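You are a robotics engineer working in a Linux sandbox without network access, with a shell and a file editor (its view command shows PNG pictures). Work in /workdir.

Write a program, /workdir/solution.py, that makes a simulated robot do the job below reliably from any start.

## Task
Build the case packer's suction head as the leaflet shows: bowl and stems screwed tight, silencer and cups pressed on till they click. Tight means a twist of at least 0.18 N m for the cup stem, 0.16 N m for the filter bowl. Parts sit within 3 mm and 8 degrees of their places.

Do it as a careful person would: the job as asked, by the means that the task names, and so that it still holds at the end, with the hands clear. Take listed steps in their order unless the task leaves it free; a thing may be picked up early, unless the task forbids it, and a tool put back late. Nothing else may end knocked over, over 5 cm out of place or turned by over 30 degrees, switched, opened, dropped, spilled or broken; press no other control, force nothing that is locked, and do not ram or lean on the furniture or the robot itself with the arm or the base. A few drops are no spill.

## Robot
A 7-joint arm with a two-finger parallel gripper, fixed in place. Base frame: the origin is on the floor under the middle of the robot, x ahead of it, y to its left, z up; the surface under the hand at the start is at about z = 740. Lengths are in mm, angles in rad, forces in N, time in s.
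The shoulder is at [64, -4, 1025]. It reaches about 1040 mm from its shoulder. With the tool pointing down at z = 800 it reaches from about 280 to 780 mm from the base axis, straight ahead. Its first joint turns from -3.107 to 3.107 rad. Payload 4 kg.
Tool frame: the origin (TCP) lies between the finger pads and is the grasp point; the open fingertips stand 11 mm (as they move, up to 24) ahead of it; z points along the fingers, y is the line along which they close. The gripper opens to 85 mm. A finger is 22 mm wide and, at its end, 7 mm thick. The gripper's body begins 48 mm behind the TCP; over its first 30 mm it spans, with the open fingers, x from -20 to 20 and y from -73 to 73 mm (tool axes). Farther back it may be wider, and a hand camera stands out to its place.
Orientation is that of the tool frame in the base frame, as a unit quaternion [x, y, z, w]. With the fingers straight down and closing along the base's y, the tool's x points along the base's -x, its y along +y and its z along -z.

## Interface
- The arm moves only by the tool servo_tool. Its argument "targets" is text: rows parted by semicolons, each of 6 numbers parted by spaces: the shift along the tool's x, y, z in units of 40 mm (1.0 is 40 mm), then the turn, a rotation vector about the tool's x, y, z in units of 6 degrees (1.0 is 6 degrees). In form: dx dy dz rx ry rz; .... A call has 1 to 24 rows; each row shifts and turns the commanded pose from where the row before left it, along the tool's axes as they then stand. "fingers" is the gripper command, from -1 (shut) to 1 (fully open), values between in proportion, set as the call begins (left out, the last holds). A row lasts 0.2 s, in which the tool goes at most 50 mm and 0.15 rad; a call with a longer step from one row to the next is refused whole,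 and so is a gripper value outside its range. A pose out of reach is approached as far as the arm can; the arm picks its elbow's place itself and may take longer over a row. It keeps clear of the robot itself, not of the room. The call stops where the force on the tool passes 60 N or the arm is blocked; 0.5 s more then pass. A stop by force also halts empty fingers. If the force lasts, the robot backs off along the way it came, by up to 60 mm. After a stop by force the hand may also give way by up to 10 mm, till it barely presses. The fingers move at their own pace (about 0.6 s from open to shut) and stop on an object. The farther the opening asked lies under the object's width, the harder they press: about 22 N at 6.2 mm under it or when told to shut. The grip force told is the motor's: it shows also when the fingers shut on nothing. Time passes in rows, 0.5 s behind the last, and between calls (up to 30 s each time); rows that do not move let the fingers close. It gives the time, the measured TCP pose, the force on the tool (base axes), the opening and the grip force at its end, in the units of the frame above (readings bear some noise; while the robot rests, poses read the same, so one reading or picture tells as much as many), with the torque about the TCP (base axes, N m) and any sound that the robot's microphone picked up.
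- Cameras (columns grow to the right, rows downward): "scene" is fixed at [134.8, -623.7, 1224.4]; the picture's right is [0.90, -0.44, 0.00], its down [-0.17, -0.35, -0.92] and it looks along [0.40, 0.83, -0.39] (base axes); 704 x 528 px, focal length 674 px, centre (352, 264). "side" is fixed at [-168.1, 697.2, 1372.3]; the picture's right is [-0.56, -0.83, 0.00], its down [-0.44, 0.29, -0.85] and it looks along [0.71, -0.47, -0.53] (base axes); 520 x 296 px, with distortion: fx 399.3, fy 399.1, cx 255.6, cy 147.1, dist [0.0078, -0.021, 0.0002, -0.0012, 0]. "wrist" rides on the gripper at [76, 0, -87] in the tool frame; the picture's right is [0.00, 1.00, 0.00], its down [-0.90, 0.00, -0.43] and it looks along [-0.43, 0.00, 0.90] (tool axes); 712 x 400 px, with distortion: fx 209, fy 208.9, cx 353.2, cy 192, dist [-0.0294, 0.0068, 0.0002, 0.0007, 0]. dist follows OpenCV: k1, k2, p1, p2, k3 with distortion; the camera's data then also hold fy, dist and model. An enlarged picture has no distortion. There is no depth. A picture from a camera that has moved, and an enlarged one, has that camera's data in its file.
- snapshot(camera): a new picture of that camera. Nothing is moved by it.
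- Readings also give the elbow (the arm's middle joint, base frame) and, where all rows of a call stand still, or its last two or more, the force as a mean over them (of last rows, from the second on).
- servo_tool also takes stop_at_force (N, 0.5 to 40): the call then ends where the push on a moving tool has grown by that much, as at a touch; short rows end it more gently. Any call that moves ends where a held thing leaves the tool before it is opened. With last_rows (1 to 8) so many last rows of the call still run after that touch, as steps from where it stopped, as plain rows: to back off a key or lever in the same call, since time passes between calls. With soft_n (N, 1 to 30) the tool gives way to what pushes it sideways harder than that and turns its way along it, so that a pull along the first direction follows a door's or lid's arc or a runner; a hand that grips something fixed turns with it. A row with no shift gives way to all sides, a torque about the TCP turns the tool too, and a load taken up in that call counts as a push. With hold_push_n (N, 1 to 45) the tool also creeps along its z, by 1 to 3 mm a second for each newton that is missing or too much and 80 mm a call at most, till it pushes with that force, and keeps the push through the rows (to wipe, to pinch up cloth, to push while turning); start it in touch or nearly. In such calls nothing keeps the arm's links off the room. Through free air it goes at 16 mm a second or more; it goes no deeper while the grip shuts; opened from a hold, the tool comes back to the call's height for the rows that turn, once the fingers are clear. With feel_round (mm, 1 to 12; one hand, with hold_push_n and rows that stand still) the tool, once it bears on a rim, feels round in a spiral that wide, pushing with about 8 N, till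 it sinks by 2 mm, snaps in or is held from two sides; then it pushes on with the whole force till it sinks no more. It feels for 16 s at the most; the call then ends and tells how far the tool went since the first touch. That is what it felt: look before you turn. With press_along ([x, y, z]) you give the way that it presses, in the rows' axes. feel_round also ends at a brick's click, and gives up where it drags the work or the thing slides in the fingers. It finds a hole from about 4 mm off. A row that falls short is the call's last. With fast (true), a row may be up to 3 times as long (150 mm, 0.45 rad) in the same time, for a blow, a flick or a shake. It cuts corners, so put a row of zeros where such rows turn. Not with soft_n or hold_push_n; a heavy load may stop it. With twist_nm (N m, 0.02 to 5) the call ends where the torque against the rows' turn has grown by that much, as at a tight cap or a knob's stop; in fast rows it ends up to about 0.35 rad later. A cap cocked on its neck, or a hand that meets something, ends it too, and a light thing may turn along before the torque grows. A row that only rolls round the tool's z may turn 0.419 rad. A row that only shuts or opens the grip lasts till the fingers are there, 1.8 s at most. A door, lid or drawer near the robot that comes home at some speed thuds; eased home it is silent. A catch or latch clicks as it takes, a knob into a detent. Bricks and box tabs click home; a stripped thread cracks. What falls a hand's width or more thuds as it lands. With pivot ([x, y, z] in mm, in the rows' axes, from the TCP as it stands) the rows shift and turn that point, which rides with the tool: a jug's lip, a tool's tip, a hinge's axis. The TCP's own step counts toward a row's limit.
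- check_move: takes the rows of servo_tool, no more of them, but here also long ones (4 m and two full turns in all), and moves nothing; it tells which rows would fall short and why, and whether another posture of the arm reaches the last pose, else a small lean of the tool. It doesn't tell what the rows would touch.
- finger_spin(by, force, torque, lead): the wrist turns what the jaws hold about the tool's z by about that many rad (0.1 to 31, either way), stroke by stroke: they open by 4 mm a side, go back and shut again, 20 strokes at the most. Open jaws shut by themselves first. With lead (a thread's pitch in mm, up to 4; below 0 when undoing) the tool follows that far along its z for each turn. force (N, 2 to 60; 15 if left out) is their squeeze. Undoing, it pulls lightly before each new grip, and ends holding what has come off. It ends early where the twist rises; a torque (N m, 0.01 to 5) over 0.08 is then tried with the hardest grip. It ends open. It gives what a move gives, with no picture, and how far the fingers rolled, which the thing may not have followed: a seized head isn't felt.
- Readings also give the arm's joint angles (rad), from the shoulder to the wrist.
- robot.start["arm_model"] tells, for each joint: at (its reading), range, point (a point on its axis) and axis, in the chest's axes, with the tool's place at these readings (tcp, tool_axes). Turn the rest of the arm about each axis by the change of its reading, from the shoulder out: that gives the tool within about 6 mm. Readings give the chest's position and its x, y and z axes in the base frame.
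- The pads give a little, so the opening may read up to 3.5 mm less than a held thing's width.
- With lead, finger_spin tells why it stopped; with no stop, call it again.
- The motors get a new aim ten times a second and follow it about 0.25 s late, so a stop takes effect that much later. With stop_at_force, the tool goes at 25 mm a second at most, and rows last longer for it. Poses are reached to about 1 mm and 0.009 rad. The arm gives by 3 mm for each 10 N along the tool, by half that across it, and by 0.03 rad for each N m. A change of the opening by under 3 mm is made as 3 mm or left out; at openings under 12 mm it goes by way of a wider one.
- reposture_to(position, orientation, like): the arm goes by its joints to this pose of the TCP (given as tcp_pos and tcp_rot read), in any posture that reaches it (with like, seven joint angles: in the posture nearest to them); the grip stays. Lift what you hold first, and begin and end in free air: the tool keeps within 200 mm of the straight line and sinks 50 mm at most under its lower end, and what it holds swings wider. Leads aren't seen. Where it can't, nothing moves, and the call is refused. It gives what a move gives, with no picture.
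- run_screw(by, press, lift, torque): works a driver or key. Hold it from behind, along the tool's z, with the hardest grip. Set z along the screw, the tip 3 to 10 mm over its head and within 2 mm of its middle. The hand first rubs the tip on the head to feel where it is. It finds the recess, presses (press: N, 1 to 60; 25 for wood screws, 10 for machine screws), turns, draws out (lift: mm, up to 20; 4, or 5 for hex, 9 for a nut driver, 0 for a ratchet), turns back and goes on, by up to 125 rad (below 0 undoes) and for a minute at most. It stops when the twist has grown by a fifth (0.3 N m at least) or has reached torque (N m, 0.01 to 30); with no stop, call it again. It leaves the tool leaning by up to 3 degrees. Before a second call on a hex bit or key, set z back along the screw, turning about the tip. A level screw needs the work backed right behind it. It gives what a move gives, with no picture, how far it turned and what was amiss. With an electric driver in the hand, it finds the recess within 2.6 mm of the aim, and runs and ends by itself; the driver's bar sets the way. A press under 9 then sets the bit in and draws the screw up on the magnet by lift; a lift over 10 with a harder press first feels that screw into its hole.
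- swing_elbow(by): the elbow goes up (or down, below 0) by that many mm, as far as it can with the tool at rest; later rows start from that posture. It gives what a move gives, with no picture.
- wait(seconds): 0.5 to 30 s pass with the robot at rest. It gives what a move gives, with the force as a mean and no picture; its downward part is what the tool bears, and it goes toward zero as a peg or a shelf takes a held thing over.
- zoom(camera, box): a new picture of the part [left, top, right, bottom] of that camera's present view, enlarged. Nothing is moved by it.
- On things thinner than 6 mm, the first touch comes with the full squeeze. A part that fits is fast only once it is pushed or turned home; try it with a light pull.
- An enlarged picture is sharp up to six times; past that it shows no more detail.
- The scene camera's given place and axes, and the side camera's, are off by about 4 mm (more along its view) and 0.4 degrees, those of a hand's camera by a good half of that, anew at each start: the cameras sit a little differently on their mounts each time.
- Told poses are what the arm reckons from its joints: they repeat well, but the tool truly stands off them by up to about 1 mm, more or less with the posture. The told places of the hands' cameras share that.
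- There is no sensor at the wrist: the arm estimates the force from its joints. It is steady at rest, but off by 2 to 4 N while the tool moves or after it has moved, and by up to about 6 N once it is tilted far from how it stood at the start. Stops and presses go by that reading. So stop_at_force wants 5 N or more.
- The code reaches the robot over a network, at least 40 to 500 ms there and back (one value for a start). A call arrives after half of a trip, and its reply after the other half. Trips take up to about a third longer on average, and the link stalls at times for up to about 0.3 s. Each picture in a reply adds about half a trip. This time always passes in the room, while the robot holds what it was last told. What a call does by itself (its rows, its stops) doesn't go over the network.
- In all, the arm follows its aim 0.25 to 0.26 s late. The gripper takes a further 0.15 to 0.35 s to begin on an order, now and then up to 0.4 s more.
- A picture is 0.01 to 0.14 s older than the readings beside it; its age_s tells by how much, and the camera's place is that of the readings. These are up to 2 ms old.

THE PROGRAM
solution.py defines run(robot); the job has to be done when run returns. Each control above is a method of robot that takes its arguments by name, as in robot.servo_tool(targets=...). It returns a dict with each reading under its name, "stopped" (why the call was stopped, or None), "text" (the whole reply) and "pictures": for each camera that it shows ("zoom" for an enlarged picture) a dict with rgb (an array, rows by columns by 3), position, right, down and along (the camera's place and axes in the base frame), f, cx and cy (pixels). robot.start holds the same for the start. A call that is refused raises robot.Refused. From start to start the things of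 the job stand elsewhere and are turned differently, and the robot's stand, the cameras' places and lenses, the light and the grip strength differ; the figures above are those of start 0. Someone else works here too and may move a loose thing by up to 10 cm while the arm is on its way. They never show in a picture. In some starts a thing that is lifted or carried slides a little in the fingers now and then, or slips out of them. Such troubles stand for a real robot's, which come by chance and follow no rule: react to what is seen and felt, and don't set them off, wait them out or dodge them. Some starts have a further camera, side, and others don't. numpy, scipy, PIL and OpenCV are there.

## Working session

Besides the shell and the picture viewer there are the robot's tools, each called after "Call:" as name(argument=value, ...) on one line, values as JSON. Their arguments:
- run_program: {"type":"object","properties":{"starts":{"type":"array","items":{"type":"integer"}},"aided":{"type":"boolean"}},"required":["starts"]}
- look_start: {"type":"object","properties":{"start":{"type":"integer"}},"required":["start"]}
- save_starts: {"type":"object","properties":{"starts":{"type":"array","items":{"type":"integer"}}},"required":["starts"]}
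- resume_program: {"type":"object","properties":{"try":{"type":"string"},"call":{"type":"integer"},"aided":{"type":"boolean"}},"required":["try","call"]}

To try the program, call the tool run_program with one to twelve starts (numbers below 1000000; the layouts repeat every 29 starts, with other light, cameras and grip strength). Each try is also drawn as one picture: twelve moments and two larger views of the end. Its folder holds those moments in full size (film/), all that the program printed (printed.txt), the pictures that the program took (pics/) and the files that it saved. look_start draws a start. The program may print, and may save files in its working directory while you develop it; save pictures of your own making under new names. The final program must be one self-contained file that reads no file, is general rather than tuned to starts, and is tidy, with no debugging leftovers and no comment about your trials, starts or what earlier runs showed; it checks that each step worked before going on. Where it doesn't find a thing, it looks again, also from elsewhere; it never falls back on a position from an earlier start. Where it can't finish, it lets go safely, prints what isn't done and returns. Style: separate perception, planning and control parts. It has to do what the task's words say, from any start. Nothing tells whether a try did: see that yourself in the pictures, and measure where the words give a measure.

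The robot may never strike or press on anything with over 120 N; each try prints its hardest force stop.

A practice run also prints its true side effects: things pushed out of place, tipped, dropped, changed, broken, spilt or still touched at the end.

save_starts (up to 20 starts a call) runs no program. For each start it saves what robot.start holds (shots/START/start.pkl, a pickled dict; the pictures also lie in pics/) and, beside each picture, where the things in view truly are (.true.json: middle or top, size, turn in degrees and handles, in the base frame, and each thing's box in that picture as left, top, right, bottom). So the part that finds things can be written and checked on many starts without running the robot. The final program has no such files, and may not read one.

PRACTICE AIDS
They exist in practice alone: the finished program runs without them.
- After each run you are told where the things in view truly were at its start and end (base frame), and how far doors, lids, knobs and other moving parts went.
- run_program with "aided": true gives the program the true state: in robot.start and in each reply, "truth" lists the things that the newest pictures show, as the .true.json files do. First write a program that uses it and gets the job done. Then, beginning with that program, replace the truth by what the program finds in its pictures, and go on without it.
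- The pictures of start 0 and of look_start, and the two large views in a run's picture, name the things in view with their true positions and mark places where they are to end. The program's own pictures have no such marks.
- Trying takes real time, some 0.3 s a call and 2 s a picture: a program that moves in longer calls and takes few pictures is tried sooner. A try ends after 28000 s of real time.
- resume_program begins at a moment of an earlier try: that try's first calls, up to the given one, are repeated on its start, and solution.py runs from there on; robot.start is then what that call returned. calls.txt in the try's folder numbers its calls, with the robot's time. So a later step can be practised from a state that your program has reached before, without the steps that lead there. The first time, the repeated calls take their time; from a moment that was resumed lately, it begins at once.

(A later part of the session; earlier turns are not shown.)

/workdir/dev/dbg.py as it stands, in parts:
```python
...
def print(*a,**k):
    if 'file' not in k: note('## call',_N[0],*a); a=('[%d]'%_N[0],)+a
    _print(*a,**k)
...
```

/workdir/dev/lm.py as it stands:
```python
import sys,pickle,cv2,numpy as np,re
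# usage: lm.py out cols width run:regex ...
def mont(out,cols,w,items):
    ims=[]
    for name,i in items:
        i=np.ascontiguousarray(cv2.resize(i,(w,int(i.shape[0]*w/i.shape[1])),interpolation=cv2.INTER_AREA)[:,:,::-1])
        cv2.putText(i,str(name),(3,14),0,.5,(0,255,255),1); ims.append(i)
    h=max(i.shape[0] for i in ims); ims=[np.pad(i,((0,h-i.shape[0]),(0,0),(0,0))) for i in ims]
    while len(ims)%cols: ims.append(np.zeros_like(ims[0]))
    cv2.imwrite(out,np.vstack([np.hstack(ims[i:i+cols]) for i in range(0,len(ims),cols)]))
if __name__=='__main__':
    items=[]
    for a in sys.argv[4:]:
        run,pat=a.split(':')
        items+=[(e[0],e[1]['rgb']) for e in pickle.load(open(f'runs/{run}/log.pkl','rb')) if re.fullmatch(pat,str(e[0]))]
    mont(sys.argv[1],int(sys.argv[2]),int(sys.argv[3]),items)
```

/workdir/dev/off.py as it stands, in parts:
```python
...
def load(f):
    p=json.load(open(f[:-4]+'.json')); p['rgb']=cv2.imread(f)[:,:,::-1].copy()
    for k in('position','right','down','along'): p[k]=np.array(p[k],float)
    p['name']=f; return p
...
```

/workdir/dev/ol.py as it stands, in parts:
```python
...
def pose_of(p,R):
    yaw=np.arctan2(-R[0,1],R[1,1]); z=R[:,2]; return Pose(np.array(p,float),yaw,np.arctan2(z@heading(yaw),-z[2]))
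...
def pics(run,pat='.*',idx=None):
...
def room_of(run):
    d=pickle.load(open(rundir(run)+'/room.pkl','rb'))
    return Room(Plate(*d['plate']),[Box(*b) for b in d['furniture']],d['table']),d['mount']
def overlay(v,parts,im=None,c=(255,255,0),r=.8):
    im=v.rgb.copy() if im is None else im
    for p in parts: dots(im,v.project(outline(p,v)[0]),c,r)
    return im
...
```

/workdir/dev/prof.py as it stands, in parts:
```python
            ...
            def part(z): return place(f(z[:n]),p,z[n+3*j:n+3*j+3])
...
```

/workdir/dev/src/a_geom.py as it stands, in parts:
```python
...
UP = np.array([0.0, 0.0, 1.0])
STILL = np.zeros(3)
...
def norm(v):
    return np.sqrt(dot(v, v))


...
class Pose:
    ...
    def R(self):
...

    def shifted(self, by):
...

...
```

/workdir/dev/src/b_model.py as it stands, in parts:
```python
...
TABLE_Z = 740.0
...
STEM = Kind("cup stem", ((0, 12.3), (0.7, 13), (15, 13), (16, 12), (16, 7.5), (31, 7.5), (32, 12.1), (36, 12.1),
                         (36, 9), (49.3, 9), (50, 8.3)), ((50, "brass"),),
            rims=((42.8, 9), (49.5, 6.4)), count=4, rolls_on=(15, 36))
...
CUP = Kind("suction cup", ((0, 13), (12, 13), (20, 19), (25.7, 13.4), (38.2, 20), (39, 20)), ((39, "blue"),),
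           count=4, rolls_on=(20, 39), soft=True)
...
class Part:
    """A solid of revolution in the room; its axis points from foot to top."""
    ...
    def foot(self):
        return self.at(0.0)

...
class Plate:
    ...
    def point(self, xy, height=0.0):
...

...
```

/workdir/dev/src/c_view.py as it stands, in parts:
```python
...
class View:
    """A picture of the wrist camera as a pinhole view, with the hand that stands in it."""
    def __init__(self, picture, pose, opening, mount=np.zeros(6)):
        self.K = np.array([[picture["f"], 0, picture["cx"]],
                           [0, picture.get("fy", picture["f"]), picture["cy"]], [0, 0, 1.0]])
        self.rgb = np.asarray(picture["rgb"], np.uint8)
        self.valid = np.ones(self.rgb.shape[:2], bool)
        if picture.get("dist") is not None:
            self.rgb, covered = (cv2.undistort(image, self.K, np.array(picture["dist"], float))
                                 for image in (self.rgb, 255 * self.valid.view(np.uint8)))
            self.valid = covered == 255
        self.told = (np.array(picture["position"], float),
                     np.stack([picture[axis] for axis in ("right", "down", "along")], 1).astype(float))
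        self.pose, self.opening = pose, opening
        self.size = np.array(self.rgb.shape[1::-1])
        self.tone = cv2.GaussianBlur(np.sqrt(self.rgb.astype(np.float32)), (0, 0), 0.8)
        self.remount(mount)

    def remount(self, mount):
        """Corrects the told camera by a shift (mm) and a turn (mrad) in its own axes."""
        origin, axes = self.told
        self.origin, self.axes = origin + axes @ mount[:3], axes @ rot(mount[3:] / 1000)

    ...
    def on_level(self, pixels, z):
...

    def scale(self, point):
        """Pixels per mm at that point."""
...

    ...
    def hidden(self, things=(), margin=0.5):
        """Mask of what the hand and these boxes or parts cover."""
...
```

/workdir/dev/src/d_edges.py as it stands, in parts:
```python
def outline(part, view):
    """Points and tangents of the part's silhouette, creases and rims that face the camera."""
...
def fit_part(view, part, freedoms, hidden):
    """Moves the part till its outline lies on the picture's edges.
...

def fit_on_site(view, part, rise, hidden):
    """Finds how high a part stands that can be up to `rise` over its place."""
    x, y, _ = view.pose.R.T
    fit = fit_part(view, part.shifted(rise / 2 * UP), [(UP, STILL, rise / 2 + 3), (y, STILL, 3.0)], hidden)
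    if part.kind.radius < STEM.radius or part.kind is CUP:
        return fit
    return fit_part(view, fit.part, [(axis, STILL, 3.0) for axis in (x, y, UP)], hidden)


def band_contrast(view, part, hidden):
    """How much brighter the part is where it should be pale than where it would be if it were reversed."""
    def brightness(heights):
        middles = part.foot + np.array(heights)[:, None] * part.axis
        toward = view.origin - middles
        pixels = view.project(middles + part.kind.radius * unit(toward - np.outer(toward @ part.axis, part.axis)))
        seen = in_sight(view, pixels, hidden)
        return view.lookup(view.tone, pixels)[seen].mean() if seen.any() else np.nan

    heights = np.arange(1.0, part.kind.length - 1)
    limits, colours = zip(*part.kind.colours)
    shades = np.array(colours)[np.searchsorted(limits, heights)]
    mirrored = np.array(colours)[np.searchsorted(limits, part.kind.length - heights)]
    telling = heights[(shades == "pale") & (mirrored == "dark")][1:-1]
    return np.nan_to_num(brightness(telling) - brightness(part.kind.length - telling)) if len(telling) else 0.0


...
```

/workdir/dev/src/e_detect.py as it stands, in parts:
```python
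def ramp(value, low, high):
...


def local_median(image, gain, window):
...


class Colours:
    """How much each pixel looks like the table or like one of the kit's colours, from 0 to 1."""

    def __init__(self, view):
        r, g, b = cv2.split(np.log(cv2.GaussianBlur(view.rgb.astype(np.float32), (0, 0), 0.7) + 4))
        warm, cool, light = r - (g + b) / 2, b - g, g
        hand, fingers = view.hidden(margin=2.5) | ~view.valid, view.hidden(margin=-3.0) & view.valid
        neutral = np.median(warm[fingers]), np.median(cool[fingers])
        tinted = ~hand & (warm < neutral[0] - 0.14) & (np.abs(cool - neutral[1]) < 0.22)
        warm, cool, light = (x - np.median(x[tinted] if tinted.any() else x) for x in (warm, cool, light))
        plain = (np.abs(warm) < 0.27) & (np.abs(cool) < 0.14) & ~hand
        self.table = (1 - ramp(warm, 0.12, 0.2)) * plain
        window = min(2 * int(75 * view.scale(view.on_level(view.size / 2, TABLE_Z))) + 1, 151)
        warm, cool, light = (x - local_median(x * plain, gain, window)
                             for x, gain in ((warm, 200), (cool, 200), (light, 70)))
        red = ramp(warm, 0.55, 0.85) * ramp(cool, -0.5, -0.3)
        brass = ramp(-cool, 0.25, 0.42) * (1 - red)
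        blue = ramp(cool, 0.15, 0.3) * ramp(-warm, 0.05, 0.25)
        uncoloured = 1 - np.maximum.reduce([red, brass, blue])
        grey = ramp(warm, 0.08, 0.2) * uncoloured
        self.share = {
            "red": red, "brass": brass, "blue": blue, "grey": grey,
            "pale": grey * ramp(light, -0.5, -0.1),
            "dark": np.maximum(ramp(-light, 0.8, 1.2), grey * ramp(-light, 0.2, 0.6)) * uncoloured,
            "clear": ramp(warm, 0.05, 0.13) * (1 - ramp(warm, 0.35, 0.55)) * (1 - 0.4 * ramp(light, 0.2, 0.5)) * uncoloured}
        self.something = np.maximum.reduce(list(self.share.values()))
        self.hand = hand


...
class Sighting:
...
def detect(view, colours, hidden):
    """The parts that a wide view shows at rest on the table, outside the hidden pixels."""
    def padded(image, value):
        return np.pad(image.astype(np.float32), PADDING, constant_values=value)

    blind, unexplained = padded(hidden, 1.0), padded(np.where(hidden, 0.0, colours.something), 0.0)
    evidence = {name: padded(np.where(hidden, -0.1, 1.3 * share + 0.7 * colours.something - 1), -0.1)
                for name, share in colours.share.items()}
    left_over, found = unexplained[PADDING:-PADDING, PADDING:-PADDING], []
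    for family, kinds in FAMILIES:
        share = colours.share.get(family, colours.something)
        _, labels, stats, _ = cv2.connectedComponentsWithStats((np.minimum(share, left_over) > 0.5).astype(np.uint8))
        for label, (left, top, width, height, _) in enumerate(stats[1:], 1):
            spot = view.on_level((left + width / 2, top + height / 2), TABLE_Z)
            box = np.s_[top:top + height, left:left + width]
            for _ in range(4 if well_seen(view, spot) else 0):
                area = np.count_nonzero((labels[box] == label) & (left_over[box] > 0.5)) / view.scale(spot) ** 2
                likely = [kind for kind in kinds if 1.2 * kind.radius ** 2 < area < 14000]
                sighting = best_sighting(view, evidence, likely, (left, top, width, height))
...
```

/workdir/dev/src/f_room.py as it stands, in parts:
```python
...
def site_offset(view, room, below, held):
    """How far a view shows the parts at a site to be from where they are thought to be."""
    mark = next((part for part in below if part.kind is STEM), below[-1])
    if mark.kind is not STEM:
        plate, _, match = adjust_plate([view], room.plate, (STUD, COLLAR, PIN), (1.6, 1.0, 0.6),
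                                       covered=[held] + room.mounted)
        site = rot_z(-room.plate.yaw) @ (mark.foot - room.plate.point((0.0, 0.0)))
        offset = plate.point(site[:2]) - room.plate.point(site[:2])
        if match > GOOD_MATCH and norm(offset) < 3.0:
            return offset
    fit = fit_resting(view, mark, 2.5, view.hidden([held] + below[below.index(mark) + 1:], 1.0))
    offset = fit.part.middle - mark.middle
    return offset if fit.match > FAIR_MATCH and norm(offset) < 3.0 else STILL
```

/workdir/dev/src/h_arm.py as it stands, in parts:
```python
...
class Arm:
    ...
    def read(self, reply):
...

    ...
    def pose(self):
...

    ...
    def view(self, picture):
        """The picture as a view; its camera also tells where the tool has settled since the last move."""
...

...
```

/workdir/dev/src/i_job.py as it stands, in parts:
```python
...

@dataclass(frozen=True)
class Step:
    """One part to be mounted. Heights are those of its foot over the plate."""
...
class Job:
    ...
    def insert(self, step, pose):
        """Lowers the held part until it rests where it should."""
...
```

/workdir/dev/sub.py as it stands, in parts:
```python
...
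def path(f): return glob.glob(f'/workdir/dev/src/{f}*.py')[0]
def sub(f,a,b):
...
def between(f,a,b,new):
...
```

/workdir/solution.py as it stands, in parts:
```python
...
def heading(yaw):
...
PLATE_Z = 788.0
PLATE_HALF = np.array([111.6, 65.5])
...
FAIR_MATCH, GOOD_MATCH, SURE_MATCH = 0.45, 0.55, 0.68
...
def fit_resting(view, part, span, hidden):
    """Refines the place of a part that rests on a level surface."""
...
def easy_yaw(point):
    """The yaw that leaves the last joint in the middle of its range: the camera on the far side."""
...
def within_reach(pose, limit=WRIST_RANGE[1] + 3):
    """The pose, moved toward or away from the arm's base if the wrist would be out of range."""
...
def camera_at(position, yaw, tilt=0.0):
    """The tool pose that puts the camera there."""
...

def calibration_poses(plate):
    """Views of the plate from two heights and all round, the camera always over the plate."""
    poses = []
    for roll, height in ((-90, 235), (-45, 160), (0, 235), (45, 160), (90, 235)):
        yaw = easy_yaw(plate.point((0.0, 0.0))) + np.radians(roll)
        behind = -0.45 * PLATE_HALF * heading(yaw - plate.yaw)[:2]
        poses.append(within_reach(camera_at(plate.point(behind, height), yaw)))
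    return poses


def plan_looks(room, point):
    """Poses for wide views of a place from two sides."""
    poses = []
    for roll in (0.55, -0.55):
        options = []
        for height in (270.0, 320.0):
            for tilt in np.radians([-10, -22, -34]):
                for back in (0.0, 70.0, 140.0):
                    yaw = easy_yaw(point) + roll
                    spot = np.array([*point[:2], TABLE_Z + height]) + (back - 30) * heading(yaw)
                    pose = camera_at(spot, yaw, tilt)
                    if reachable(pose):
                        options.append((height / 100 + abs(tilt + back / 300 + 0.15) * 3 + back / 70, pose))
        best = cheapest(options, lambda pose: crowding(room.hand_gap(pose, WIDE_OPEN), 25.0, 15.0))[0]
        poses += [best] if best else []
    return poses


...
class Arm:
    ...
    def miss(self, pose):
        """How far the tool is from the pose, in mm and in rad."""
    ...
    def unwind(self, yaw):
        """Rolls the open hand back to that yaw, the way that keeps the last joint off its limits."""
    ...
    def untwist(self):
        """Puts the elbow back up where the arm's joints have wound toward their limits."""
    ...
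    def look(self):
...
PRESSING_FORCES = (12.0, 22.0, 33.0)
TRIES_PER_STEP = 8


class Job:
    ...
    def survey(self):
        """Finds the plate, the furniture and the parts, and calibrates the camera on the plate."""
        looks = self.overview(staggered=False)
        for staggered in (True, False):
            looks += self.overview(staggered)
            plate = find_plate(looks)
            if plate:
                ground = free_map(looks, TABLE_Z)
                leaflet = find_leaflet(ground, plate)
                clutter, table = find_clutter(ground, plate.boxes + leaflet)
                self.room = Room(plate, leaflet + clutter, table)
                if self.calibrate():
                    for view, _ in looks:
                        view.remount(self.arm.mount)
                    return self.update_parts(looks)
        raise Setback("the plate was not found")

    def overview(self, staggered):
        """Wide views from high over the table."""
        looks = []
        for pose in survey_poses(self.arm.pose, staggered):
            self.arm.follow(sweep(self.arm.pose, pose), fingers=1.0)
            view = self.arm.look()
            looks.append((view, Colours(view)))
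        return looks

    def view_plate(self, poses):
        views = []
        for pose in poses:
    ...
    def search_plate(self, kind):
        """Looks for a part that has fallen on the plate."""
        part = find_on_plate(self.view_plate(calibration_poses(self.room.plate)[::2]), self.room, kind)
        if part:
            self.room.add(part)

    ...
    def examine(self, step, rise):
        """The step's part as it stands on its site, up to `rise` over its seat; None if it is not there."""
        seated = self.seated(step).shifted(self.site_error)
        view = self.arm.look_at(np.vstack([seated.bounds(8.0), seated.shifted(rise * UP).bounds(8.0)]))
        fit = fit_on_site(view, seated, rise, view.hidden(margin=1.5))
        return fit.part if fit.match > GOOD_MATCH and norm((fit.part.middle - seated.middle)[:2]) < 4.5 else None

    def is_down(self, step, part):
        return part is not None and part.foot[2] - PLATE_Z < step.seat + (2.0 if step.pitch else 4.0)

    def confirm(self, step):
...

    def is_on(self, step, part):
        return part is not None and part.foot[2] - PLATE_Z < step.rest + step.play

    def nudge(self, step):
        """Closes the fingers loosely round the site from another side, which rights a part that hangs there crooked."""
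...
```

```bash
cd /workdir; cat > dev/t_cal.py <<'E'
exec(open('/workdir/dev/ol.py').read())
import os
for r in sorted(glob.glob('/workdir/runs/02[45]_start*')):
    if not os.path.exists(r+'/room.pkl'): continue
    room,mount=room_of(r.split('/')[-1])
    L=open(r+'/log.txt').read().split('\n'); off=None; A=[];B=[]
    for l in L:
        if 'site_offset' in l: off=np.array([float(x) for x in re.findall(r'-?\d+\.\d*',l.split('[')[1].split(']')[0])])
        m=re.search(r'DONE (dust strainer|suction cup) \((.*), (.*)\) t=',l)
        if m and norm(off)>0:
            d=room.plate.point((float(m[2]),float(m[3])))-room.plate.point((0,0))
            A+= [[1,0,-d[1]],[0,1,d[0]]]; B+=[off[0],off[1]]
    if not A: continue
    x=np.linalg.lstsq(np.array(A),np.array(B),rcond=None)[0]
    print(r[-11:],'plate',room.plate.xy,'yaw %.2f'%np.degrees(room.plate.yaw),'mount',mount,'corr',x[:2],'%.1f mrad'%(x[2]*1000),'-> yaw %.2f'%np.degrees(room.plate.yaw+x[2]),'res %.2f'%np.std(np.array(A)@x-B))
E
python dev/t_cal.py; sed -n 60,120p dev/src/g_plan.py | grep -n "def camera_at" -A12; grep -n "def camera_at" -A12 dev/src/g_plan.py;  grep -n "def within_reach" -A14 dev/src/g_plan.py
```

```text
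024_start10 plate [595.64  99.4 ] yaw 89.72 mount [-0.18  0.74 -0.1   0.67 -5.43  0.65] corr [0.41 0.15] 4.4 mrad -> yaw 89.97 res 0.55
024_start11 plate [594.95   0.22] yaw 90.32 mount [ 0.62 -0.07 -1.29  0.92  4.41 -1.84] corr [ 0.09 -0.23] -5.3 mrad -> yaw 90.01 res 0.17
024_start12 plate [594.29 -50.49] yaw 90.09 mount [-0.94  2.58 -2.08  0.04  9.53 -4.87] corr [-0.07 -0.1 ] -1.0 mrad -> yaw 90.04 res 0.19
024_start13 plate [645.28   0.05] yaw 90.48 mount [ -1.26   1.57   1.85  -3.99   3.08 -11.73] corr [-0.23 -0.29] -9.1 mrad -> yaw 89.96 res 0.17
024_start14 plate [594.37   0.14] yaw 90.62 mount [ -2.05   0.13   2.3    0.45   8.56 -11.94] corr [ 0.55 -0.58] -12.4 mrad -> yaw 89.91 res 0.19
024_start15 plate [ 594.95 -149.18] yaw 90.89 mount [-2.68  2.26 -3.    1.22  6.27 -9.57] corr [-0.37 -0.78] -16.4 mrad -> yaw 89.95 res 0.11
024_start16 plate [ 594.62 -150.42] yaw 89.80 mount [ 1.46 -0.15  0.91  0.62  3.02  0.83] corr [-0.24  0.13] 3.0 mrad -> yaw 89.97 res 0.18
024_start17 plate [595.1  200.14] yaw 90.53 mount [  1.14   0.95   0.12   3.65   8.23 -12.02] corr [ 0.19 -0.48] -9.2 mrad -> yaw 90.00 res 0.23
/024_start6 plate [595.51   0.35] yaw 90.62 mount [ 0.54 -1.92 -0.68 -1.11  4.81 -7.62] corr [ 0.19 -0.61] -11.5 mrad -> yaw 89.96 res 0.18
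/024_start7 plate [ 645.12 -150.17] yaw 90.51 mount [-0.44  2.67  2.19 -0.04  4.84 -6.9 ] corr [-0.33 -0.3 ] -9.8 mrad -> yaw 89.94 res 0.16
/024_start9 plate [ 595.19 -149.97] yaw 90.21 mount [-0.58 -3.25 -0.88 -1.66 -2.6  -5.18] corr [-0.03 -0.31] -5.2 mrad -> yaw 89.91 res 0.22
025_start30 plate [644.54 -50.35] yaw 90.62 mount [ -1.35  -2.14   0.94   1.43   7.9  -10.89] corr [ 0.07 -0.44] -11.8 mrad -> yaw 89.95 res 0.24
025_start31 plate [644.7  -99.99] yaw 89.84 mount [ 0.7   2.79 -2.42 -2.07  3.49  5.35] corr [-0.03 -0.11] 2.0 mrad -> yaw 89.95 res 0.15
025_start34 plate [ 595.25 -200.04] yaw 91.17 mount [  0.68  -0.87  -0.24  -2.91  12.44 -19.57] corr [-0.43 -1.14] -22.8 mrad -> yaw 89.86 res 0.08
/025_start7 plate [ 645.14 -150.22] yaw 89.99 mount [-0.24  2.72  2.16  0.13  1.59  1.68] corr [-0.19  0.06] 0.0 mrad -> yaw 89.99 res 0.17
401:def camera_at(position, yaw, tilt=0.0):
402-    """The tool pose that puts the camera there."""
403-    pose = Pose(np.asarray(position, float), yaw, tilt)
404-    return pose.shifted(-pose.R @ CAMERA_IN_TOOL)
405-
406-
407-def survey_poses(start, staggered=False):
408-    """Two arcs of views over the table, beginning on the side where the hand is."""
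409-    side = 1.0 if start.p[1] > 0 else -1.0
410-    arcs = (((430.0, -8, (62, 31, 0, -31, -62)), (725.0, -27, (-50, -30, -10, 10, 30, 50))) if not staggered else
411-            ((420.0, 6, (48, 16, -16, -48)), (600.0, -10, (-60, -40, -20, 0, 20, 40, 60)),
412-             (760.0, -32, (40, 20, 0, -20, -40))))
413-    spots = [(radius * heading(side * np.radians(azimuth)) + 1090 * UP, np.radians(tilt))
393:def within_reach(pose, limit=WRIST_RANGE[1] + 3):
394-    """The pose, moved toward or away from the arm's base if the wrist would be out of range."""
395-    wrist = wrist_of(pose)
396-    low, high = (np.sqrt(max(distance ** 2 - wrist[2] ** 2, 0.0)) for distance in (WRIST_RANGE[0] - 6, limit))
397-    radius = norm(wrist[:2])
398-    return pose.shifted((np.clip(radius, low, high) / radius - 1) * wrist * (1, 1, 0))
399-
400-
401-def camera_at(position, yaw, tilt=0.0):
402-    """The tool pose that puts the camera there."""
403-    pose = Pose(np.asarray(position, float), yaw, tilt)
404-    return pose.shifted(-pose.R @ CAMERA_IN_TOOL)
405-
406-
407-def survey_poses(start, staggered=False):
```

```bash
cd /workdir; awk '/^(55[3-9]|560) /' runs/025_start34/log.txt | cut -c1-420; sed -n '/^def plan_route/,/^def within_reach/p' dev/src/g_plan.py
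```

```text
553 servo press<click<fasten<finish {'hold_push_n': 33.0, 'soft_n': 2.0, 'n': 8} 1851.7 | [639.5, -288.8, 868.5] | F: [-4.2, -1.0, 28.8] | T: [0.09, -0.48, 0.2] | w: 39.6 | g: 39.8 | q: [-0.463, 0.937, -0.005, 0.946, 0.012, 1.227, -0.005]
554 servo grip<click<fasten<finish {'fingers': -0.2, 'n': 1} 1854.2 | [638.4, -288.9, 868.4] | F: [-1.6, -1.3, 1.6] | T: [0.19, -0.45, 0.22] | w: 39.6 | g: 24.6 | q: [-0.464, 0.929, -0.005, 0.962, 0.01, 1.215, -0.005]
555 servo give_up_site<click<fasten<finish {'n': 13} 1857.7 | [634.0, -286.4, 866.3] | F: [11.0, -9.6, -11.6] | T: [0.37, -0.12, 0.15] | w: 39.6 | g: 25.0 | q: [-0.468, 0.974, -0.005, 0.869, 0.002, 1.33, 0.0] | heard: snap
556 wait wait<resume {'seconds': 2.0} 1860.6 | [633.8, -286.3, 866.4] | F: [9.7, -8.9, -10.9] | T: [0.3, -0.15, 0.18] | w: 39.6 | g: 24.6 | q: [-0.468, 0.976, -0.005, 0.869, 0.002, 1.332, 0.002]
557 servo grip<set_down<resume {'fingers': -1.0, 'n': 1} 1862.3 | [633.8, -286.3, 866.5] | F: [11.1, -9.6, -12.2] | T: [0.38, -0.14, 0.15] | w: 39.6 | g: 40.2 | q: [-0.468, 0.974, -0.005, 0.869, 0.003, 1.33, 0.0]
558 servo travel<travel<hover<set_down {'n': 11} 1866.3 | [417.7, -255.2, 839.5] | F: [0.3, -0.5, 0.7] | T: [0.0, -0.02, 0.07] | w: 39.6 | g: 40.2 | q: [-0.607, 0.552, 0.03, 1.859, -0.037, 0.703, 0.044] | heard: pop
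559 servo travel<hover<set_down<resume {'n': 3} 1867.8 | [417.1, -254.9, 960.2] | F: [-1.2, -1.5, -2.1] | T: [0.11, -0.27, 0.11] | w: 39.6 | g: 40.3 | q: [-0.588, 0.37, 0.047, 1.689, -0.017, 1.054, 0.024]
560 servo travel<travel<hover<set_down {'n': 5} 1869.8 | [414.7, -253.8, 817.7] | F: [-0.2, -2.6, 0.5] | T: [0.18, -0.16, 0.07] | w: 39.6 | g: 40.0 | q: [-0.614, 0.604, 0.016, 1.857, -0.016, 0.686, 0.014]
def plan_route(room, start, goal, opening, held=None):
    """Up, across and down to the goal, no higher than it takes to pass over everything."""
    best_gap, best = -np.inf, None
    for z in [goal.p[2]] + [z for z in np.arange(800.0, 1020.0, 30.0) if z > goal.p[2] + 10]:
        ends = [pose if pose.p[2] >= z else within_reach(pose.at_height(z)) for pose in (start, goal)]
        routes = [sweep(*ends)]
        if z > 900:
            middle = routes[0][len(routes[0]) // 2]
            drawn_in = within_reach(middle, 420.0)
            routes.append(sweep(ends[0], drawn_in) + sweep(drawn_in, ends[1]))
        for across_way in routes:
            gap = 22.0
            if norm((goal.p - start.p)[:2]) > 12 or abs(wrap(goal.yaw - start.yaw)) + abs(goal.tilt - start.tilt) > 0.1:
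                for pose in across_way[:-1] or across_way:
                    gap = room.hand_gap(pose, opening, held, enough=gap)
                    if held is not None:
                        gap = min(gap, held.out_of(pose).bottom - TABLE_Z)
                    if gap <= best_gap:
                        break
            if gap > best_gap:
                best_gap, best = gap, [ends[0]] + across_way + [goal]
            if best_gap >= 22.0:
                return best
    return best


def within_reach(pose, limit=WRIST_RANGE[1] + 3):
```

```bash
cd /workdir; cp -r dev/src dev/src_bak4; cat dev/sub.py; cat > /tmp/p1.py <<'E'
import sys; sys.path.insert(0,'/workdir/dev')
from sub import *
sub('c','''        self.tone = cv2.GaussianBlur(np.sqrt(self.rgb.astype(np.float32)), (0, 0), 0.8)
        self.remount(mount)
''','''        self.remount(mount)

    @cached_property
    def tone(self):
        return cv2.GaussianBlur(np.sqrt(self.rgb.astype(np.float32)), (0, 0), 0.8)
''')
between('e','class Colours:','@dataclass\nclass Sighting','''def tints(rgb):
    """Red against the rest, blue against green and brightness, all as logarithms."""
    r, g, b = np.moveaxis(np.log(np.asarray(rgb, np.float32) + 4), -1, 0)
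    return r - (g + b) / 2, b - g, g


class Colours:
    """A wide view's pixels against the table round them."""

    def __init__(self, view):
        warm, cool, light = tints(cv2.GaussianBlur(view.rgb.astype(np.float32), (0, 0), 0.7))
        self.hand, fingers = view.hidden(margin=2.5) | ~view.valid, view.hidden(margin=-3.0) & view.valid
        neutral = np.median(warm[fingers]), np.median(cool[fingers])
        tinted = ~self.hand & (warm < neutral[0] - 0.14) & (np.abs(cool - neutral[1]) < 0.22)
        warm, cool, light = (x - np.median(x[tinted] if tinted.any() else x) for x in (warm, cool, light))
        plain = (np.abs(warm) < 0.27) & (np.abs(cool) < 0.14) & ~self.hand
        self.table = ((1 - ramp(warm, 0.12, 0.2)) * plain).astype(np.float16)
        window = min(2 * int(75 * view.scale(view.on_level(view.size / 2, TABLE_Z))) + 1, 151)
        self.contrast = np.array([x - local_median(x * plain, gain, window)
                                  for x, gain in ((warm, 200), (cool, 200), (light, 70))], np.float16)

    def shares(self):
        """How much each pixel looks like each of the kit's colours, and like any of them, from 0 to 1."""
        warm, cool, light = self.contrast.astype(np.float32)
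        red = ramp(warm, 0.55, 0.85) * ramp(cool, -0.5, -0.3)
        brass = ramp(-cool, 0.25, 0.42) * (1 - red)
        blue = ramp(cool, 0.15, 0.3) * ramp(-warm, 0.05, 0.25)
        uncoloured = 1 - np.maximum.reduce([red, brass, blue])
        grey = ramp(warm, 0.08, 0.2) * uncoloured
        faint = ramp(warm, 0.05, 0.13) * (1 - ramp(warm, 0.35, 0.55)) * uncoloured
        shares = {"red": red, "brass": brass, "blue": blue, "grey": grey,
                  "pale": grey * ramp(light, -0.5, -0.1),
                  "dark": np.maximum(ramp(-light, 0.8, 1.2), grey * ramp(-light, 0.2, 0.6)) * uncoloured,
                  "clear": faint * (1 - 0.4 * ramp(light, 0.2, 0.5))}
        return shares, np.maximum.reduce(list(shares.values()))


def has_its_colour(view, part, hidden):
    """Whether a close view shows the part's own colour, or none for an uncoloured part, within its outline."""
    inside = view.hidden([part], -0.5) & ~hidden
    if not inside.any():
        return False
    warm, cool, _ = (np.median(x) for x in tints(view.rgb[inside]))
    shown = "brass" if cool < -0.48 else "red" if warm > 0.8 else "blue" if cool > 0.25 else None
    own = part.kind.colours[0][1]
    return shown == (own if own in ("brass", "red", "blue") else None)


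''')
sub('e','''    blind, unexplained = padded(hidden, 1.0), padded(np.where(hidden, 0.0, colours.something), 0.0)
    evidence = {name: padded(np.where(hidden, -0.1, 1.3 * share + 0.7 * colours.something - 1), -0.1)
                for name, share in colours.share.items()}''','''    shares, something = colours.shares()
    blind, unexplained = padded(hidden, 1.0), padded(np.where(hidden, 0.0, something), 0.0)
    evidence = {name: padded(np.where(hidden, -0.1, 1.3 * share + 0.7 * something - 1), -0.1)
                for name, share in shares.items()}''')
sub('e','share = colours.share.get(family, colours.something)','share = shares.get(family, something)')
between('d','def fit_on_site','def band_contrast','''def fit_on_site(view, part, rise, hidden):
    """Finds how high a part stands that can be up to `rise` over its place, and whether a cup hangs crooked."""
    x, y, _ = view.pose.R.T
    fit = fit_part(view, part.shifted(rise / 2 * UP), [(UP, STILL, rise / 2 + 3), (y, STILL, 3.0)], hidden)
    if part.kind is CUP and fit.match < 0.85:
        leans = [(side / 2, np.cross(UP, side) / CUP.length, 14.0) for side in (x, y)]
        crooked = fit_part(view, part.shifted(6 * UP), [(UP, STILL, 9.0)] + leans, hidden)
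        return crooked if crooked.match > fit.match + 0.1 else fit
    if part.kind.radius < STEM.radius or part.kind is CUP:
        return fit
    return fit_part(view, fit.part, [(axis, STILL, 3.0) for axis in (x, y, UP)], hidden)


''')
E
python /tmp/p1.py; cat > dev/t_cup.py <<'E'
exec(open('/workdir/dev/ol.py').read())
import os
out=[]
for r in sorted(glob.glob('/workdir/runs/02[45]_start*')):
    if not os.path.exists(r+'/pics.pkl'): continue
    run=r.split('/')[-1]
    for e in pickle.load(open(r+'/pics.pkl','rb')):
        if not e['name'].startswith('examine') or not e['fits'] or e['fits'][0][0]!='suction cup' or e['fits'][0][6]>.85: continue
        pic=dict(e['pic']); pic['rgb']=cv2.imdecode(pic['rgb'],1); pic['position']=np.array(pic['position'])-e['bias']
        v=View(pic,pose_of(e['p'],e['R']),e['w'],e['mount']); f=e['fits'][0]
        seated=Part(CUP,np.r_[f[2][:2],852.0],UP); rise=2*(f[2][2]-852)
        hid=v.hidden(margin=1.5); fit=fit_on_site(v,seated,rise,hid)
        s='%s c%d %.2f->%.2f tilt %.0f dz %.1f %s'%(run[4:],e['n'],f[6],fit.match,np.degrees(np.arccos(min(1,fit.part.axis[2]))),fit.part.foot[2]-832.5,has_its_colour(v,fit.part,hid)); print(s)
        out.append((s[5:],overlay(v,[fit.part])))
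mont('/tmp/m.png',4,480,out)
E
python dev/t_cup.py
```

```text
import glob
def path(f): return glob.glob(f'/workdir/dev/src/{f}*.py')[0]
def sub(f,a,b):
    f=path(f); s=open(f).read(); assert a in s,(f,a); open(f,'w').write(s.replace(a,b))
def between(f,a,b,new):
    f=path(f); s=open(f).read(); i=s.index(a); j=s.index(b,i) if b else len(s); open(f,'w').write(s[:i]+new+s[j:])
start10 c368 0.16->0.84 tilt 20 dz 4.7 True
start10 c410 0.54->0.92 tilt 3 dz 0.9 True
start10 c438 0.12->0.29 tilt 23 dz 7.1 True
start10 c445 0.46->0.87 tilt 9 dz 4.8 True
start10 c452 0.53->0.86 tilt 3 dz 1.6 True
start14 c469 0.82->0.82 tilt 0 dz 2.2 True
start14 c475 0.70->0.70 tilt 0 dz 0.7 True
start17 c386 0.14->0.14 tilt 0 dz 21.1 False
start17 c483 0.78->0.78 tilt 0 dz 0.6 True
start6 c601 0.72->0.84 tilt 2 dz 0.9 True
start6 c607 0.78->0.78 tilt 0 dz 0.2 True
start34 c548 0.62->0.82 tilt 7 dz 4.4 True
start34 c569 0.19->0.19 tilt 0 dz 18.3 False
start34 c576 0.23->0.23 tilt 0 dz 8.2 False
start34 c583 0.19->0.19 tilt 0 dz 6.5 False
start34 c598 0.75->0.76 tilt 0 dz 3.6 True
start34 c604 0.55->0.55 tilt 0 dz 2.3 True
start34 c607 0.60->0.60 tilt 0 dz 2.7 True
```

View /tmp/m.png

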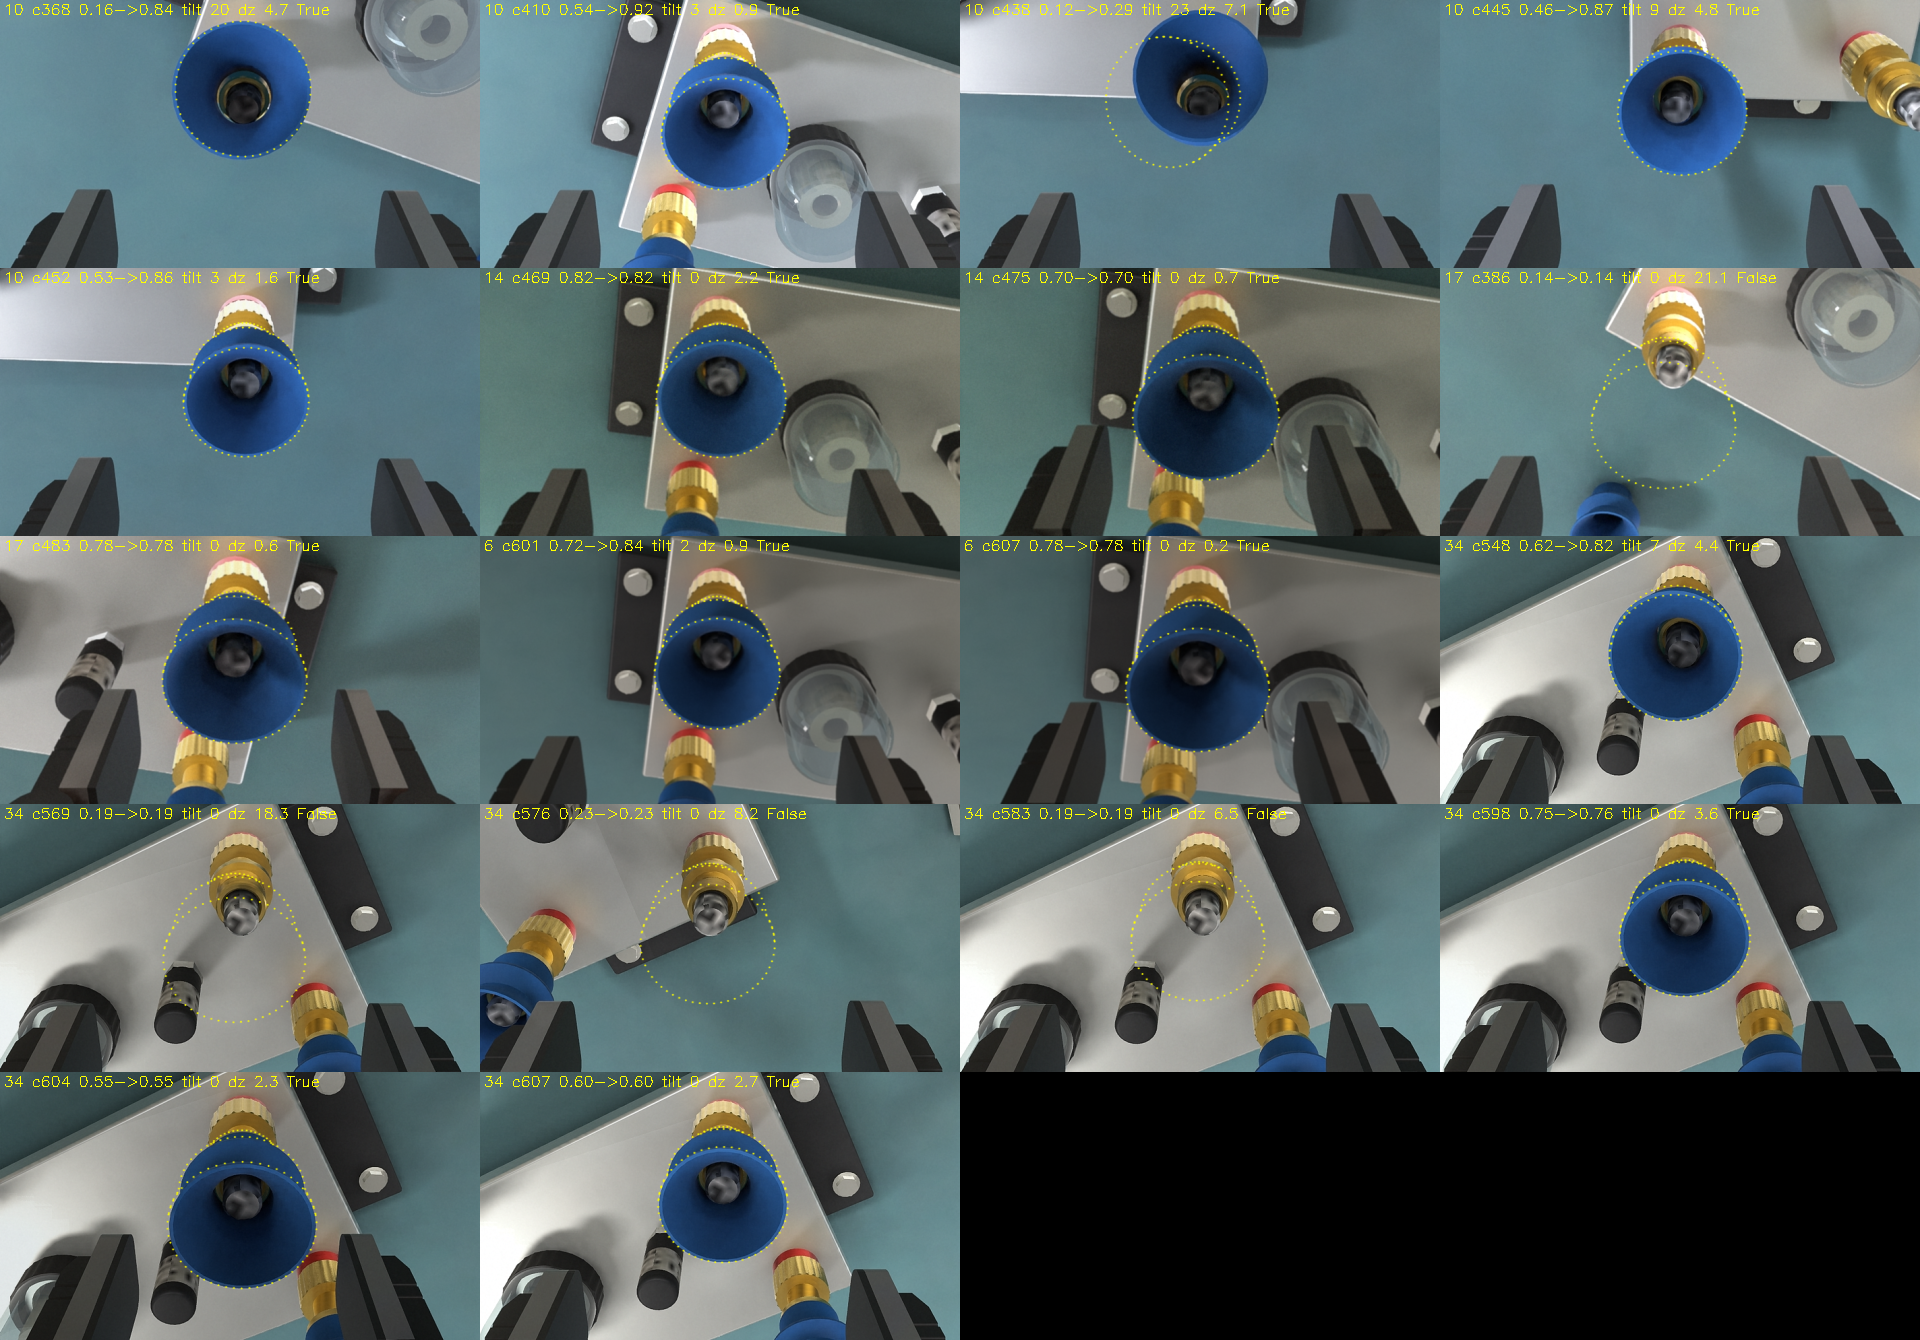

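```bash
cd /workdir; cat > /tmp/p2.py <<'E'
import sys; sys.path.insert(0,'/workdir/dev')
from sub import *
between('g','def calibration_poses','def plan_looks','''def calibration_poses(plate):
    """Views of the plate from two heights and all round, the camera always over the plate.

    The two from its ends tell a turn of the plate from a turn of the camera on its mount.
    """
    poses = []
    for roll, height, aside in ((-90, 235, 0), (0, 235, -105), (0, 235, 105), (90, 235, 0), (45, 160, 0), (-45, 160, 0)):
        yaw = easy_yaw(plate.point((0.0, 0.0))) + np.radians(roll)
        spot = (aside, 0.0) - 0.45 * PLATE_HALF * heading(yaw - plate.yaw)[:2]
        poses.append(within_reach(camera_at(plate.point(np.clip(spot, 6 - PLATE_HALF, PLATE_HALF - 6), height), yaw)))
    return poses


''')
sub('i','calibration_poses(self.room.plate)[::2]','calibration_poses(self.room.plate)[:4]')
sub('i','''        looks = self.overview(staggered=False)
''','''        self.arm.unwind(easy_yaw(self.arm.p))
        looks = self.overview(staggered=False)
''')
sub('i','''            view = self.arm.look()
            looks.append((view, Colours(view)))
        return looks
''','''            view = self.arm.look()
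            looks.append((view, Colours(view)))
            if self.arm.miss(pose)[0] > 40:
                self.arm.untwist()
        return looks
''')
sub('i','''        fit = fit_on_site(view, seated, rise, view.hidden(margin=1.5))
        return fit.part if fit.match > GOOD_MATCH and norm((fit.part.middle - seated.middle)[:2]) < 4.5 else None
''','''        hidden = view.hidden(margin=1.5)
        fit = fit_on_site(view, seated, rise, hidden)
        is_there = fit.match > GOOD_MATCH and norm((fit.part.foot - seated.foot)[:2]) < 4.5
        return fit.part if is_there and has_its_colour(view, fit.part, hidden) else None
''')
sub('i','''        return part is not None and part.foot[2] - PLATE_Z < step.seat + (2.0 if step.pitch else 4.0)
''','''        return self.stands_under(part, step.seat + (2.0 if step.pitch else 4.0))

    def is_on(self, step, part):
        return self.stands_under(part, step.rest + step.play)

    @staticmethod
    def stands_under(part, height):
        return part is not None and part.foot[2] - PLATE_Z < height and part.axis[2] > np.cos(CROOKED)
''')
sub('i','''    def is_on(self, step, part):
        return part is not None and part.foot[2] - PLATE_Z < step.rest + step.play

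''','')
sub('i','TRIES_PER_STEP = 8\n','TRIES_PER_STEP = 8\nCROOKED = np.radians(5.5)\n')
sub('e','''    fit = fit_resting(view, mark, 2.5, view.hidden([held] + below[below.index(mark) + 1:], 1.0))
    offset = fit.part.middle - mark.middle
    return offset if fit.match > FAIR_MATCH and norm(offset) < 3.0 else STILL''','''    fit = fit_resting(view, mark, 3.0, view.hidden([held] + below[below.index(mark) + 1:], 1.0))
    offset = fit.part.middle - mark.middle
    return offset if fit.match > (FAIR_MATCH if norm(offset) < 3.0 else SURE_MATCH) else STILL''')
E
python /tmp/p2.py; cat dev/x4.py; cat dev/build.sh; sed -n 1,200p dev/src/f_room.py | grep -n "^def \|^class " ; cat > dev/x5.py <<'E'
def experiment(job):
    import resource
    job.survey()
    print('plate',job.room.plate.xy,np.degrees(job.room.plate.yaw),'mount',job.arm.mount,'parts',len(job.room.loose),'rss',resource.getrusage(0).ru_maxrss//1024)
E
dev/build.sh dev/dbg.py dev/x5.py; python -m pyflakes solution.py
```

```text
_screw=Job.screw
def _audited(job,step):
    _screw(job,step)
    arm=job.arm
    tz=lambda: arm.reply['wrist_torque'][2]
    def roll(a,n=1): return arm.run_rows([np.r_[0,0,0,0,0,a/n]]*n)
    if sum(s.kind is STEM for s in job.done)>1: return
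    arm.grip(0); g=arm.squeeze; arm.grip(2*step.kind.radius+9)
    if g>27: return
    out=[]
    for sgn in (1,-1,1):
        for i in range(3): roll(.04*sgn); out.append(tz())
    print('AUDIT',step.kind.name,'grip',g,'free',out)
    arm.grip(0); y0=arm.pose.yaw
    for sgn,n in ((1,8),(-1,14)):
        out=[]
        for i in range(n):
            roll(.035*sgn); out.append('%.0f:%.2f'%(np.degrees(wrap(arm.pose.yaw-y0)),tz()))
        print(' '.join(out),arm.sounds)
    _screw(job,step)
Job.screw=_audited
#!/bin/bash
cd /workdir; cat dev/src/*.py "$@" > solution.py; python3 -m py_compile solution.py && python3 -m pyflakes solution.py 2>/dev/null; wc -l solution.py
5:def free_map(looks, z):
18:def best_placement(image, template, yaws, allowed):
31:def weighed(inside, outside):
35:def find_plate(looks):
46:def find_leaflet(ground, plate):
64:def find_clutter(ground, known):
85:def plate_outline(plate, view, fittings):
100:def adjust_plate(views, plate, fittings, reaches, mount=None, covered=()):
145:def collar_end_first(views, plate):
154:def site_offset(view, room, below, held):
2306 solution.pyTraceback (most recent call last):
  File "/tmp/p2.py", line 53, in <module>
    sub('e','''    fit = fit_resting(view, mark, 2.5, view.hidden([held] + below[below.index(mark) + 1:], 1.0))
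    ~~~^^^^^^^^^^^^^^^^^^^^^^^^^^^^^^^^^^^^^^^^^^^^^^^^^^^^^^^^^^^^^^^^^^^^^^^^^^^^^^^^^^^^^^^^^^^^^^^^^^^^^^^^
        offset = fit.part.middle - mark.middle
        ^^^^^^^^^^^^^^^^^^^^^^^^^^^^^^^^^^^^^^
        return offset if fit.match > FAIR_MATCH and norm(offset) < 3.0 else STILL''','''    fit = fit_resting(view, mark, 3.0, view.hidden([held] + below[below.index(mark) + 1:], 1.0))
        ^^^^^^^^^^^^^^^^^^^^^^^^^^^^^^^^^^^^^^^^^^^^^^^^^^^^^^^^^^^^^^^^^^^^^^^^^^^^^^^^^^^^^^^^^^^^^^^^^^^^^^^^^^^^^^^^^^^^^^^^^^^^^^^^^^^^^^^^^^^^^^^^^^^^^^^^^^^^^^^^^^^^^^^^^^^^^^^^
        offset = fit.part.middle - mark.middle
        ^^^^^^^^^^^^^^^^^^^^^^^^^^^^^^^^^^^^^^
        return offset if fit.match > (FAIR_MATCH if norm(offset) < 3.0 else SURE_MATCH) else STILL''')
        ^^^^^^^^^^^^^^^^^^^^^^^^^^^^^^^^^^^^^^^^^^^^^^^^^^^^^^^^^^^^^^^^^^^^^^^^^^^^^^^^^^^^^^^^^^^^^^
  File "/workdir/dev/sub.py", line 4, in sub
    f=path(f); s=open(f).read(); assert a in s,(f,a); open(f,'w').write(s.replace(a,b))
                                        ^^^^^^
AssertionError: ('/workdir/dev/src/e_detect.py', '    fit = fit_resting(view, mark, 2.5, view.hidden([held] + below[below.index(mark) + 1:], 1.0))\n    offset = fit.part.middle - mark.middle\n    return offset if fit.match > FAIR_MATCH and norm(offset) < 3.0 else STILL')
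python3.13: No module named pyflakes
```

```bash
cd /workdir; cat > /tmp/p3.py <<'E'
import sys; sys.path.insert(0,'/workdir/dev')
from sub import *
sub('f','''    fit = fit_resting(view, mark, 2.5, view.hidden([held] + below[below.index(mark) + 1:], 1.0))
    offset = fit.part.middle - mark.middle
    return offset if fit.match > FAIR_MATCH and norm(offset) < 3.0 else STILL''','''    fit = fit_resting(view, mark, 3.0, view.hidden([held] + below[below.index(mark) + 1:], 1.0))
    offset = fit.part.middle - mark.middle
    return offset if fit.match > (FAIR_MATCH if norm(offset) < 3.0 else SURE_MATCH) else STILL''')
E
python /tmp/p3.py; dev/build.sh dev/dbg.py dev/x5.py; cat runs/025_start7/printed.txt | cut -c1-330; grep "^[0-9]* finge" runs/025_start7/log.txt | sed -E 's/ \| q: \[[^]]*\]//; s/spin<[^ ]*//; s/\{.*torque.: ([0-9.]+).*\}/\1/; s/\| F: [^|]*//' | cut -c1-330 | head -16
```

```text
2306 solution.py
[102] AUDIT filter bowl grip 21.3 free [0.09, 0.05, 0.07, 0.05, 0.11, 0.09, 0.09, 0.1, 0.03]
[111] -2:0.17 -4:0.23 -5:0.56 -7:0.65 -9:0.74 -11:0.55 -13:0.60 -15:0.62 []
[125] -15:-0.13 -12:-0.10 -11:-0.13 -8:-0.08 -7:-0.15 -4:0.02 -2:-0.01 -1:-0.22 1:-0.14 3:-0.08 6:-0.03 8:-0.06 9:-0.06 12:-0.02 []
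[273] AUDIT cup stem grip 20.7 free [0.09, 0.11, 0.13, 0.14, 0.03, 0.03, 0.14, 0.07, 0.14]
[282] -2:0.29 -4:0.31 -6:0.11 -8:0.19 -10:0.12 -12:0.03 -14:0.03 -16:0.12 []
[296] -14:-0.13 -13:-0.07 -10:-0.14 -8:-0.07 -6:-0.07 -4:-0.03 -2:-0.04 -0:-0.06 2:-0.10 4:-0.06 6:0.12 8:0.03 10:-0.07 12:-0.25 []
[341] AUDIT cup stem grip 21.0 free [-0.02, 0.04, 0.06, 0.05, 0.12, 0.21, 0.15, 0.15, 0.23]
[350] -2:0.39 -4:0.25 -6:0.18 -8:0.22 -10:0.15 -12:0.14 -14:0.14 -16:0.11 []
[364] -15:-0.19 -13:-0.12 -10:-0.12 -8:-0.08 -7:-0.10 -4:-0.13 -2:-0.10 -0:-0.04 2:0.03 4:0.02 6:0.02 8:0.03 10:0.04 12:0.05 []
[603] The suction head is built.
real 2868 s, cpu 126 s
89 finge  0.3 375.6 | [645.3, -121.8, 826.0] | T: [-0.06, 0.16, 0.08] | w: 67.2 | g: 0.0 | fingers rolled: 15.882 | strokes: 6
90 finge  0.3 413.1 | [645.2, -122.1, 825.3] | T: [-0.15, -0.23, 0.04] | w: 66.9 | g: 0.1 | fingers rolled: 3.142 | strokes: 4 | stopped: the twist at the wrist rose to the torque asked for
126 finge  0.3 468.5 | [644.6, -122.1, 825.5] | T: [0.09, -0.01, 0.05] | w: 64.8 | g: 0.0 | fingers rolled: 0.035 | strokes: 2 | stopped: the twist at the wrist rose to the torque asked for
256 finge  0.3 800.0 | [602.4, -62.0, 829.1] | T: [-0.01, -0.06, 0.06] | w: 39.3 | g: 0.1 | fingers rolled: 16.057 | strokes: 6
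257 finge  0.3 862.5 | [602.1, -62.3, 827.9] | T: [-0.02, -0.09, 0.01] | w: 39.3 | g: 0.0 | fingers rolled: 12.392 | strokes: 5
258 finge  0.3 929.7 | [602.4, -61.1, 828.4] | T: [-0.02, 0.03, 0.1] | w: 39.3 | g: 0.1 | fingers rolled: 7.837 | strokes: 7
259 finge  0.3 1004.6 | [601.2, -61.6, 828.8] | T: [-0.15, -0.14, -0.05] | w: 38.4 | g: 0.1 | fingers rolled: 14.137 | strokes: 6
260 finge  0.25 1075.3 | [601.2, -62.2, 830.7] | T: [-0.12, -0.04, -0.06] | w: 39.9 | g: 0.1 | fingers rolled: 5.672 | strokes: 7
261 finge  0.25 1101.9 | [602.4, -61.7, 831.0] | T: [0.11, -0.07, -0.13] | w: 39.6 | g: 0.1 | fingers rolled: 2.147 | strokes: 4 | stopped: the twist at the wrist rose to the torque asked for
297 finge  0.3 1209.2 | [602.9, -61.9, 831.2] | T: [-0.14, 0.03, 0.09] | w: 38.4 | g: 0.0 | fingers rolled: 9.791 | strokes: 7
298 finge  0.3 1250.6 | [602.4, -61.5, 832.0] | T: [-0.01, -0.11, -0.07] | w: 39.6 | g: 0.1 | fingers rolled: 4.835 | strokes: 4 | stopped: the twist at the wrist rose to the torque asked for
325 finge  0.3 1374.4 | [688.9, -62.2, 827.9] | T: [-0.12, -0.36, 0.05] | w: 39.3 | g: 0.1 | fingers rolled: 15.882 | strokes: 6
326 finge  0.3 1436.8 | [688.8, -62.3, 826.3] | T: [-0.22, -0.17, 0.18] | w: 39.3 | g: 0.1 | fingers rolled: 12.566 | strokes: 5
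327 finge  0.3 1496.5 | [688.1, -62.2, 826.9] | T: [-0.2, -0.04, 0.05] | w: 39.3 | g: 0.0 | fingers rolled: 9.425 | strokes: 6
328 finge  0.3 1559.5 | [688.6, -61.8, 827.1] | T: [-0.17, -0.12, -0.01] | w: 40.5 | g: 0.1 | fingers rolled: 5.829 | strokes: 7
329 finge  0.25 1580.9 | [688.4, -62.0, 826.9] | T: [-0.04, -0.06, 0.08] | w: 39.9 | g: 0.1 | fingers rolled: 0.209 | strokes: 2 | stopped: the twist at the wrist rose to the torque asked for
```

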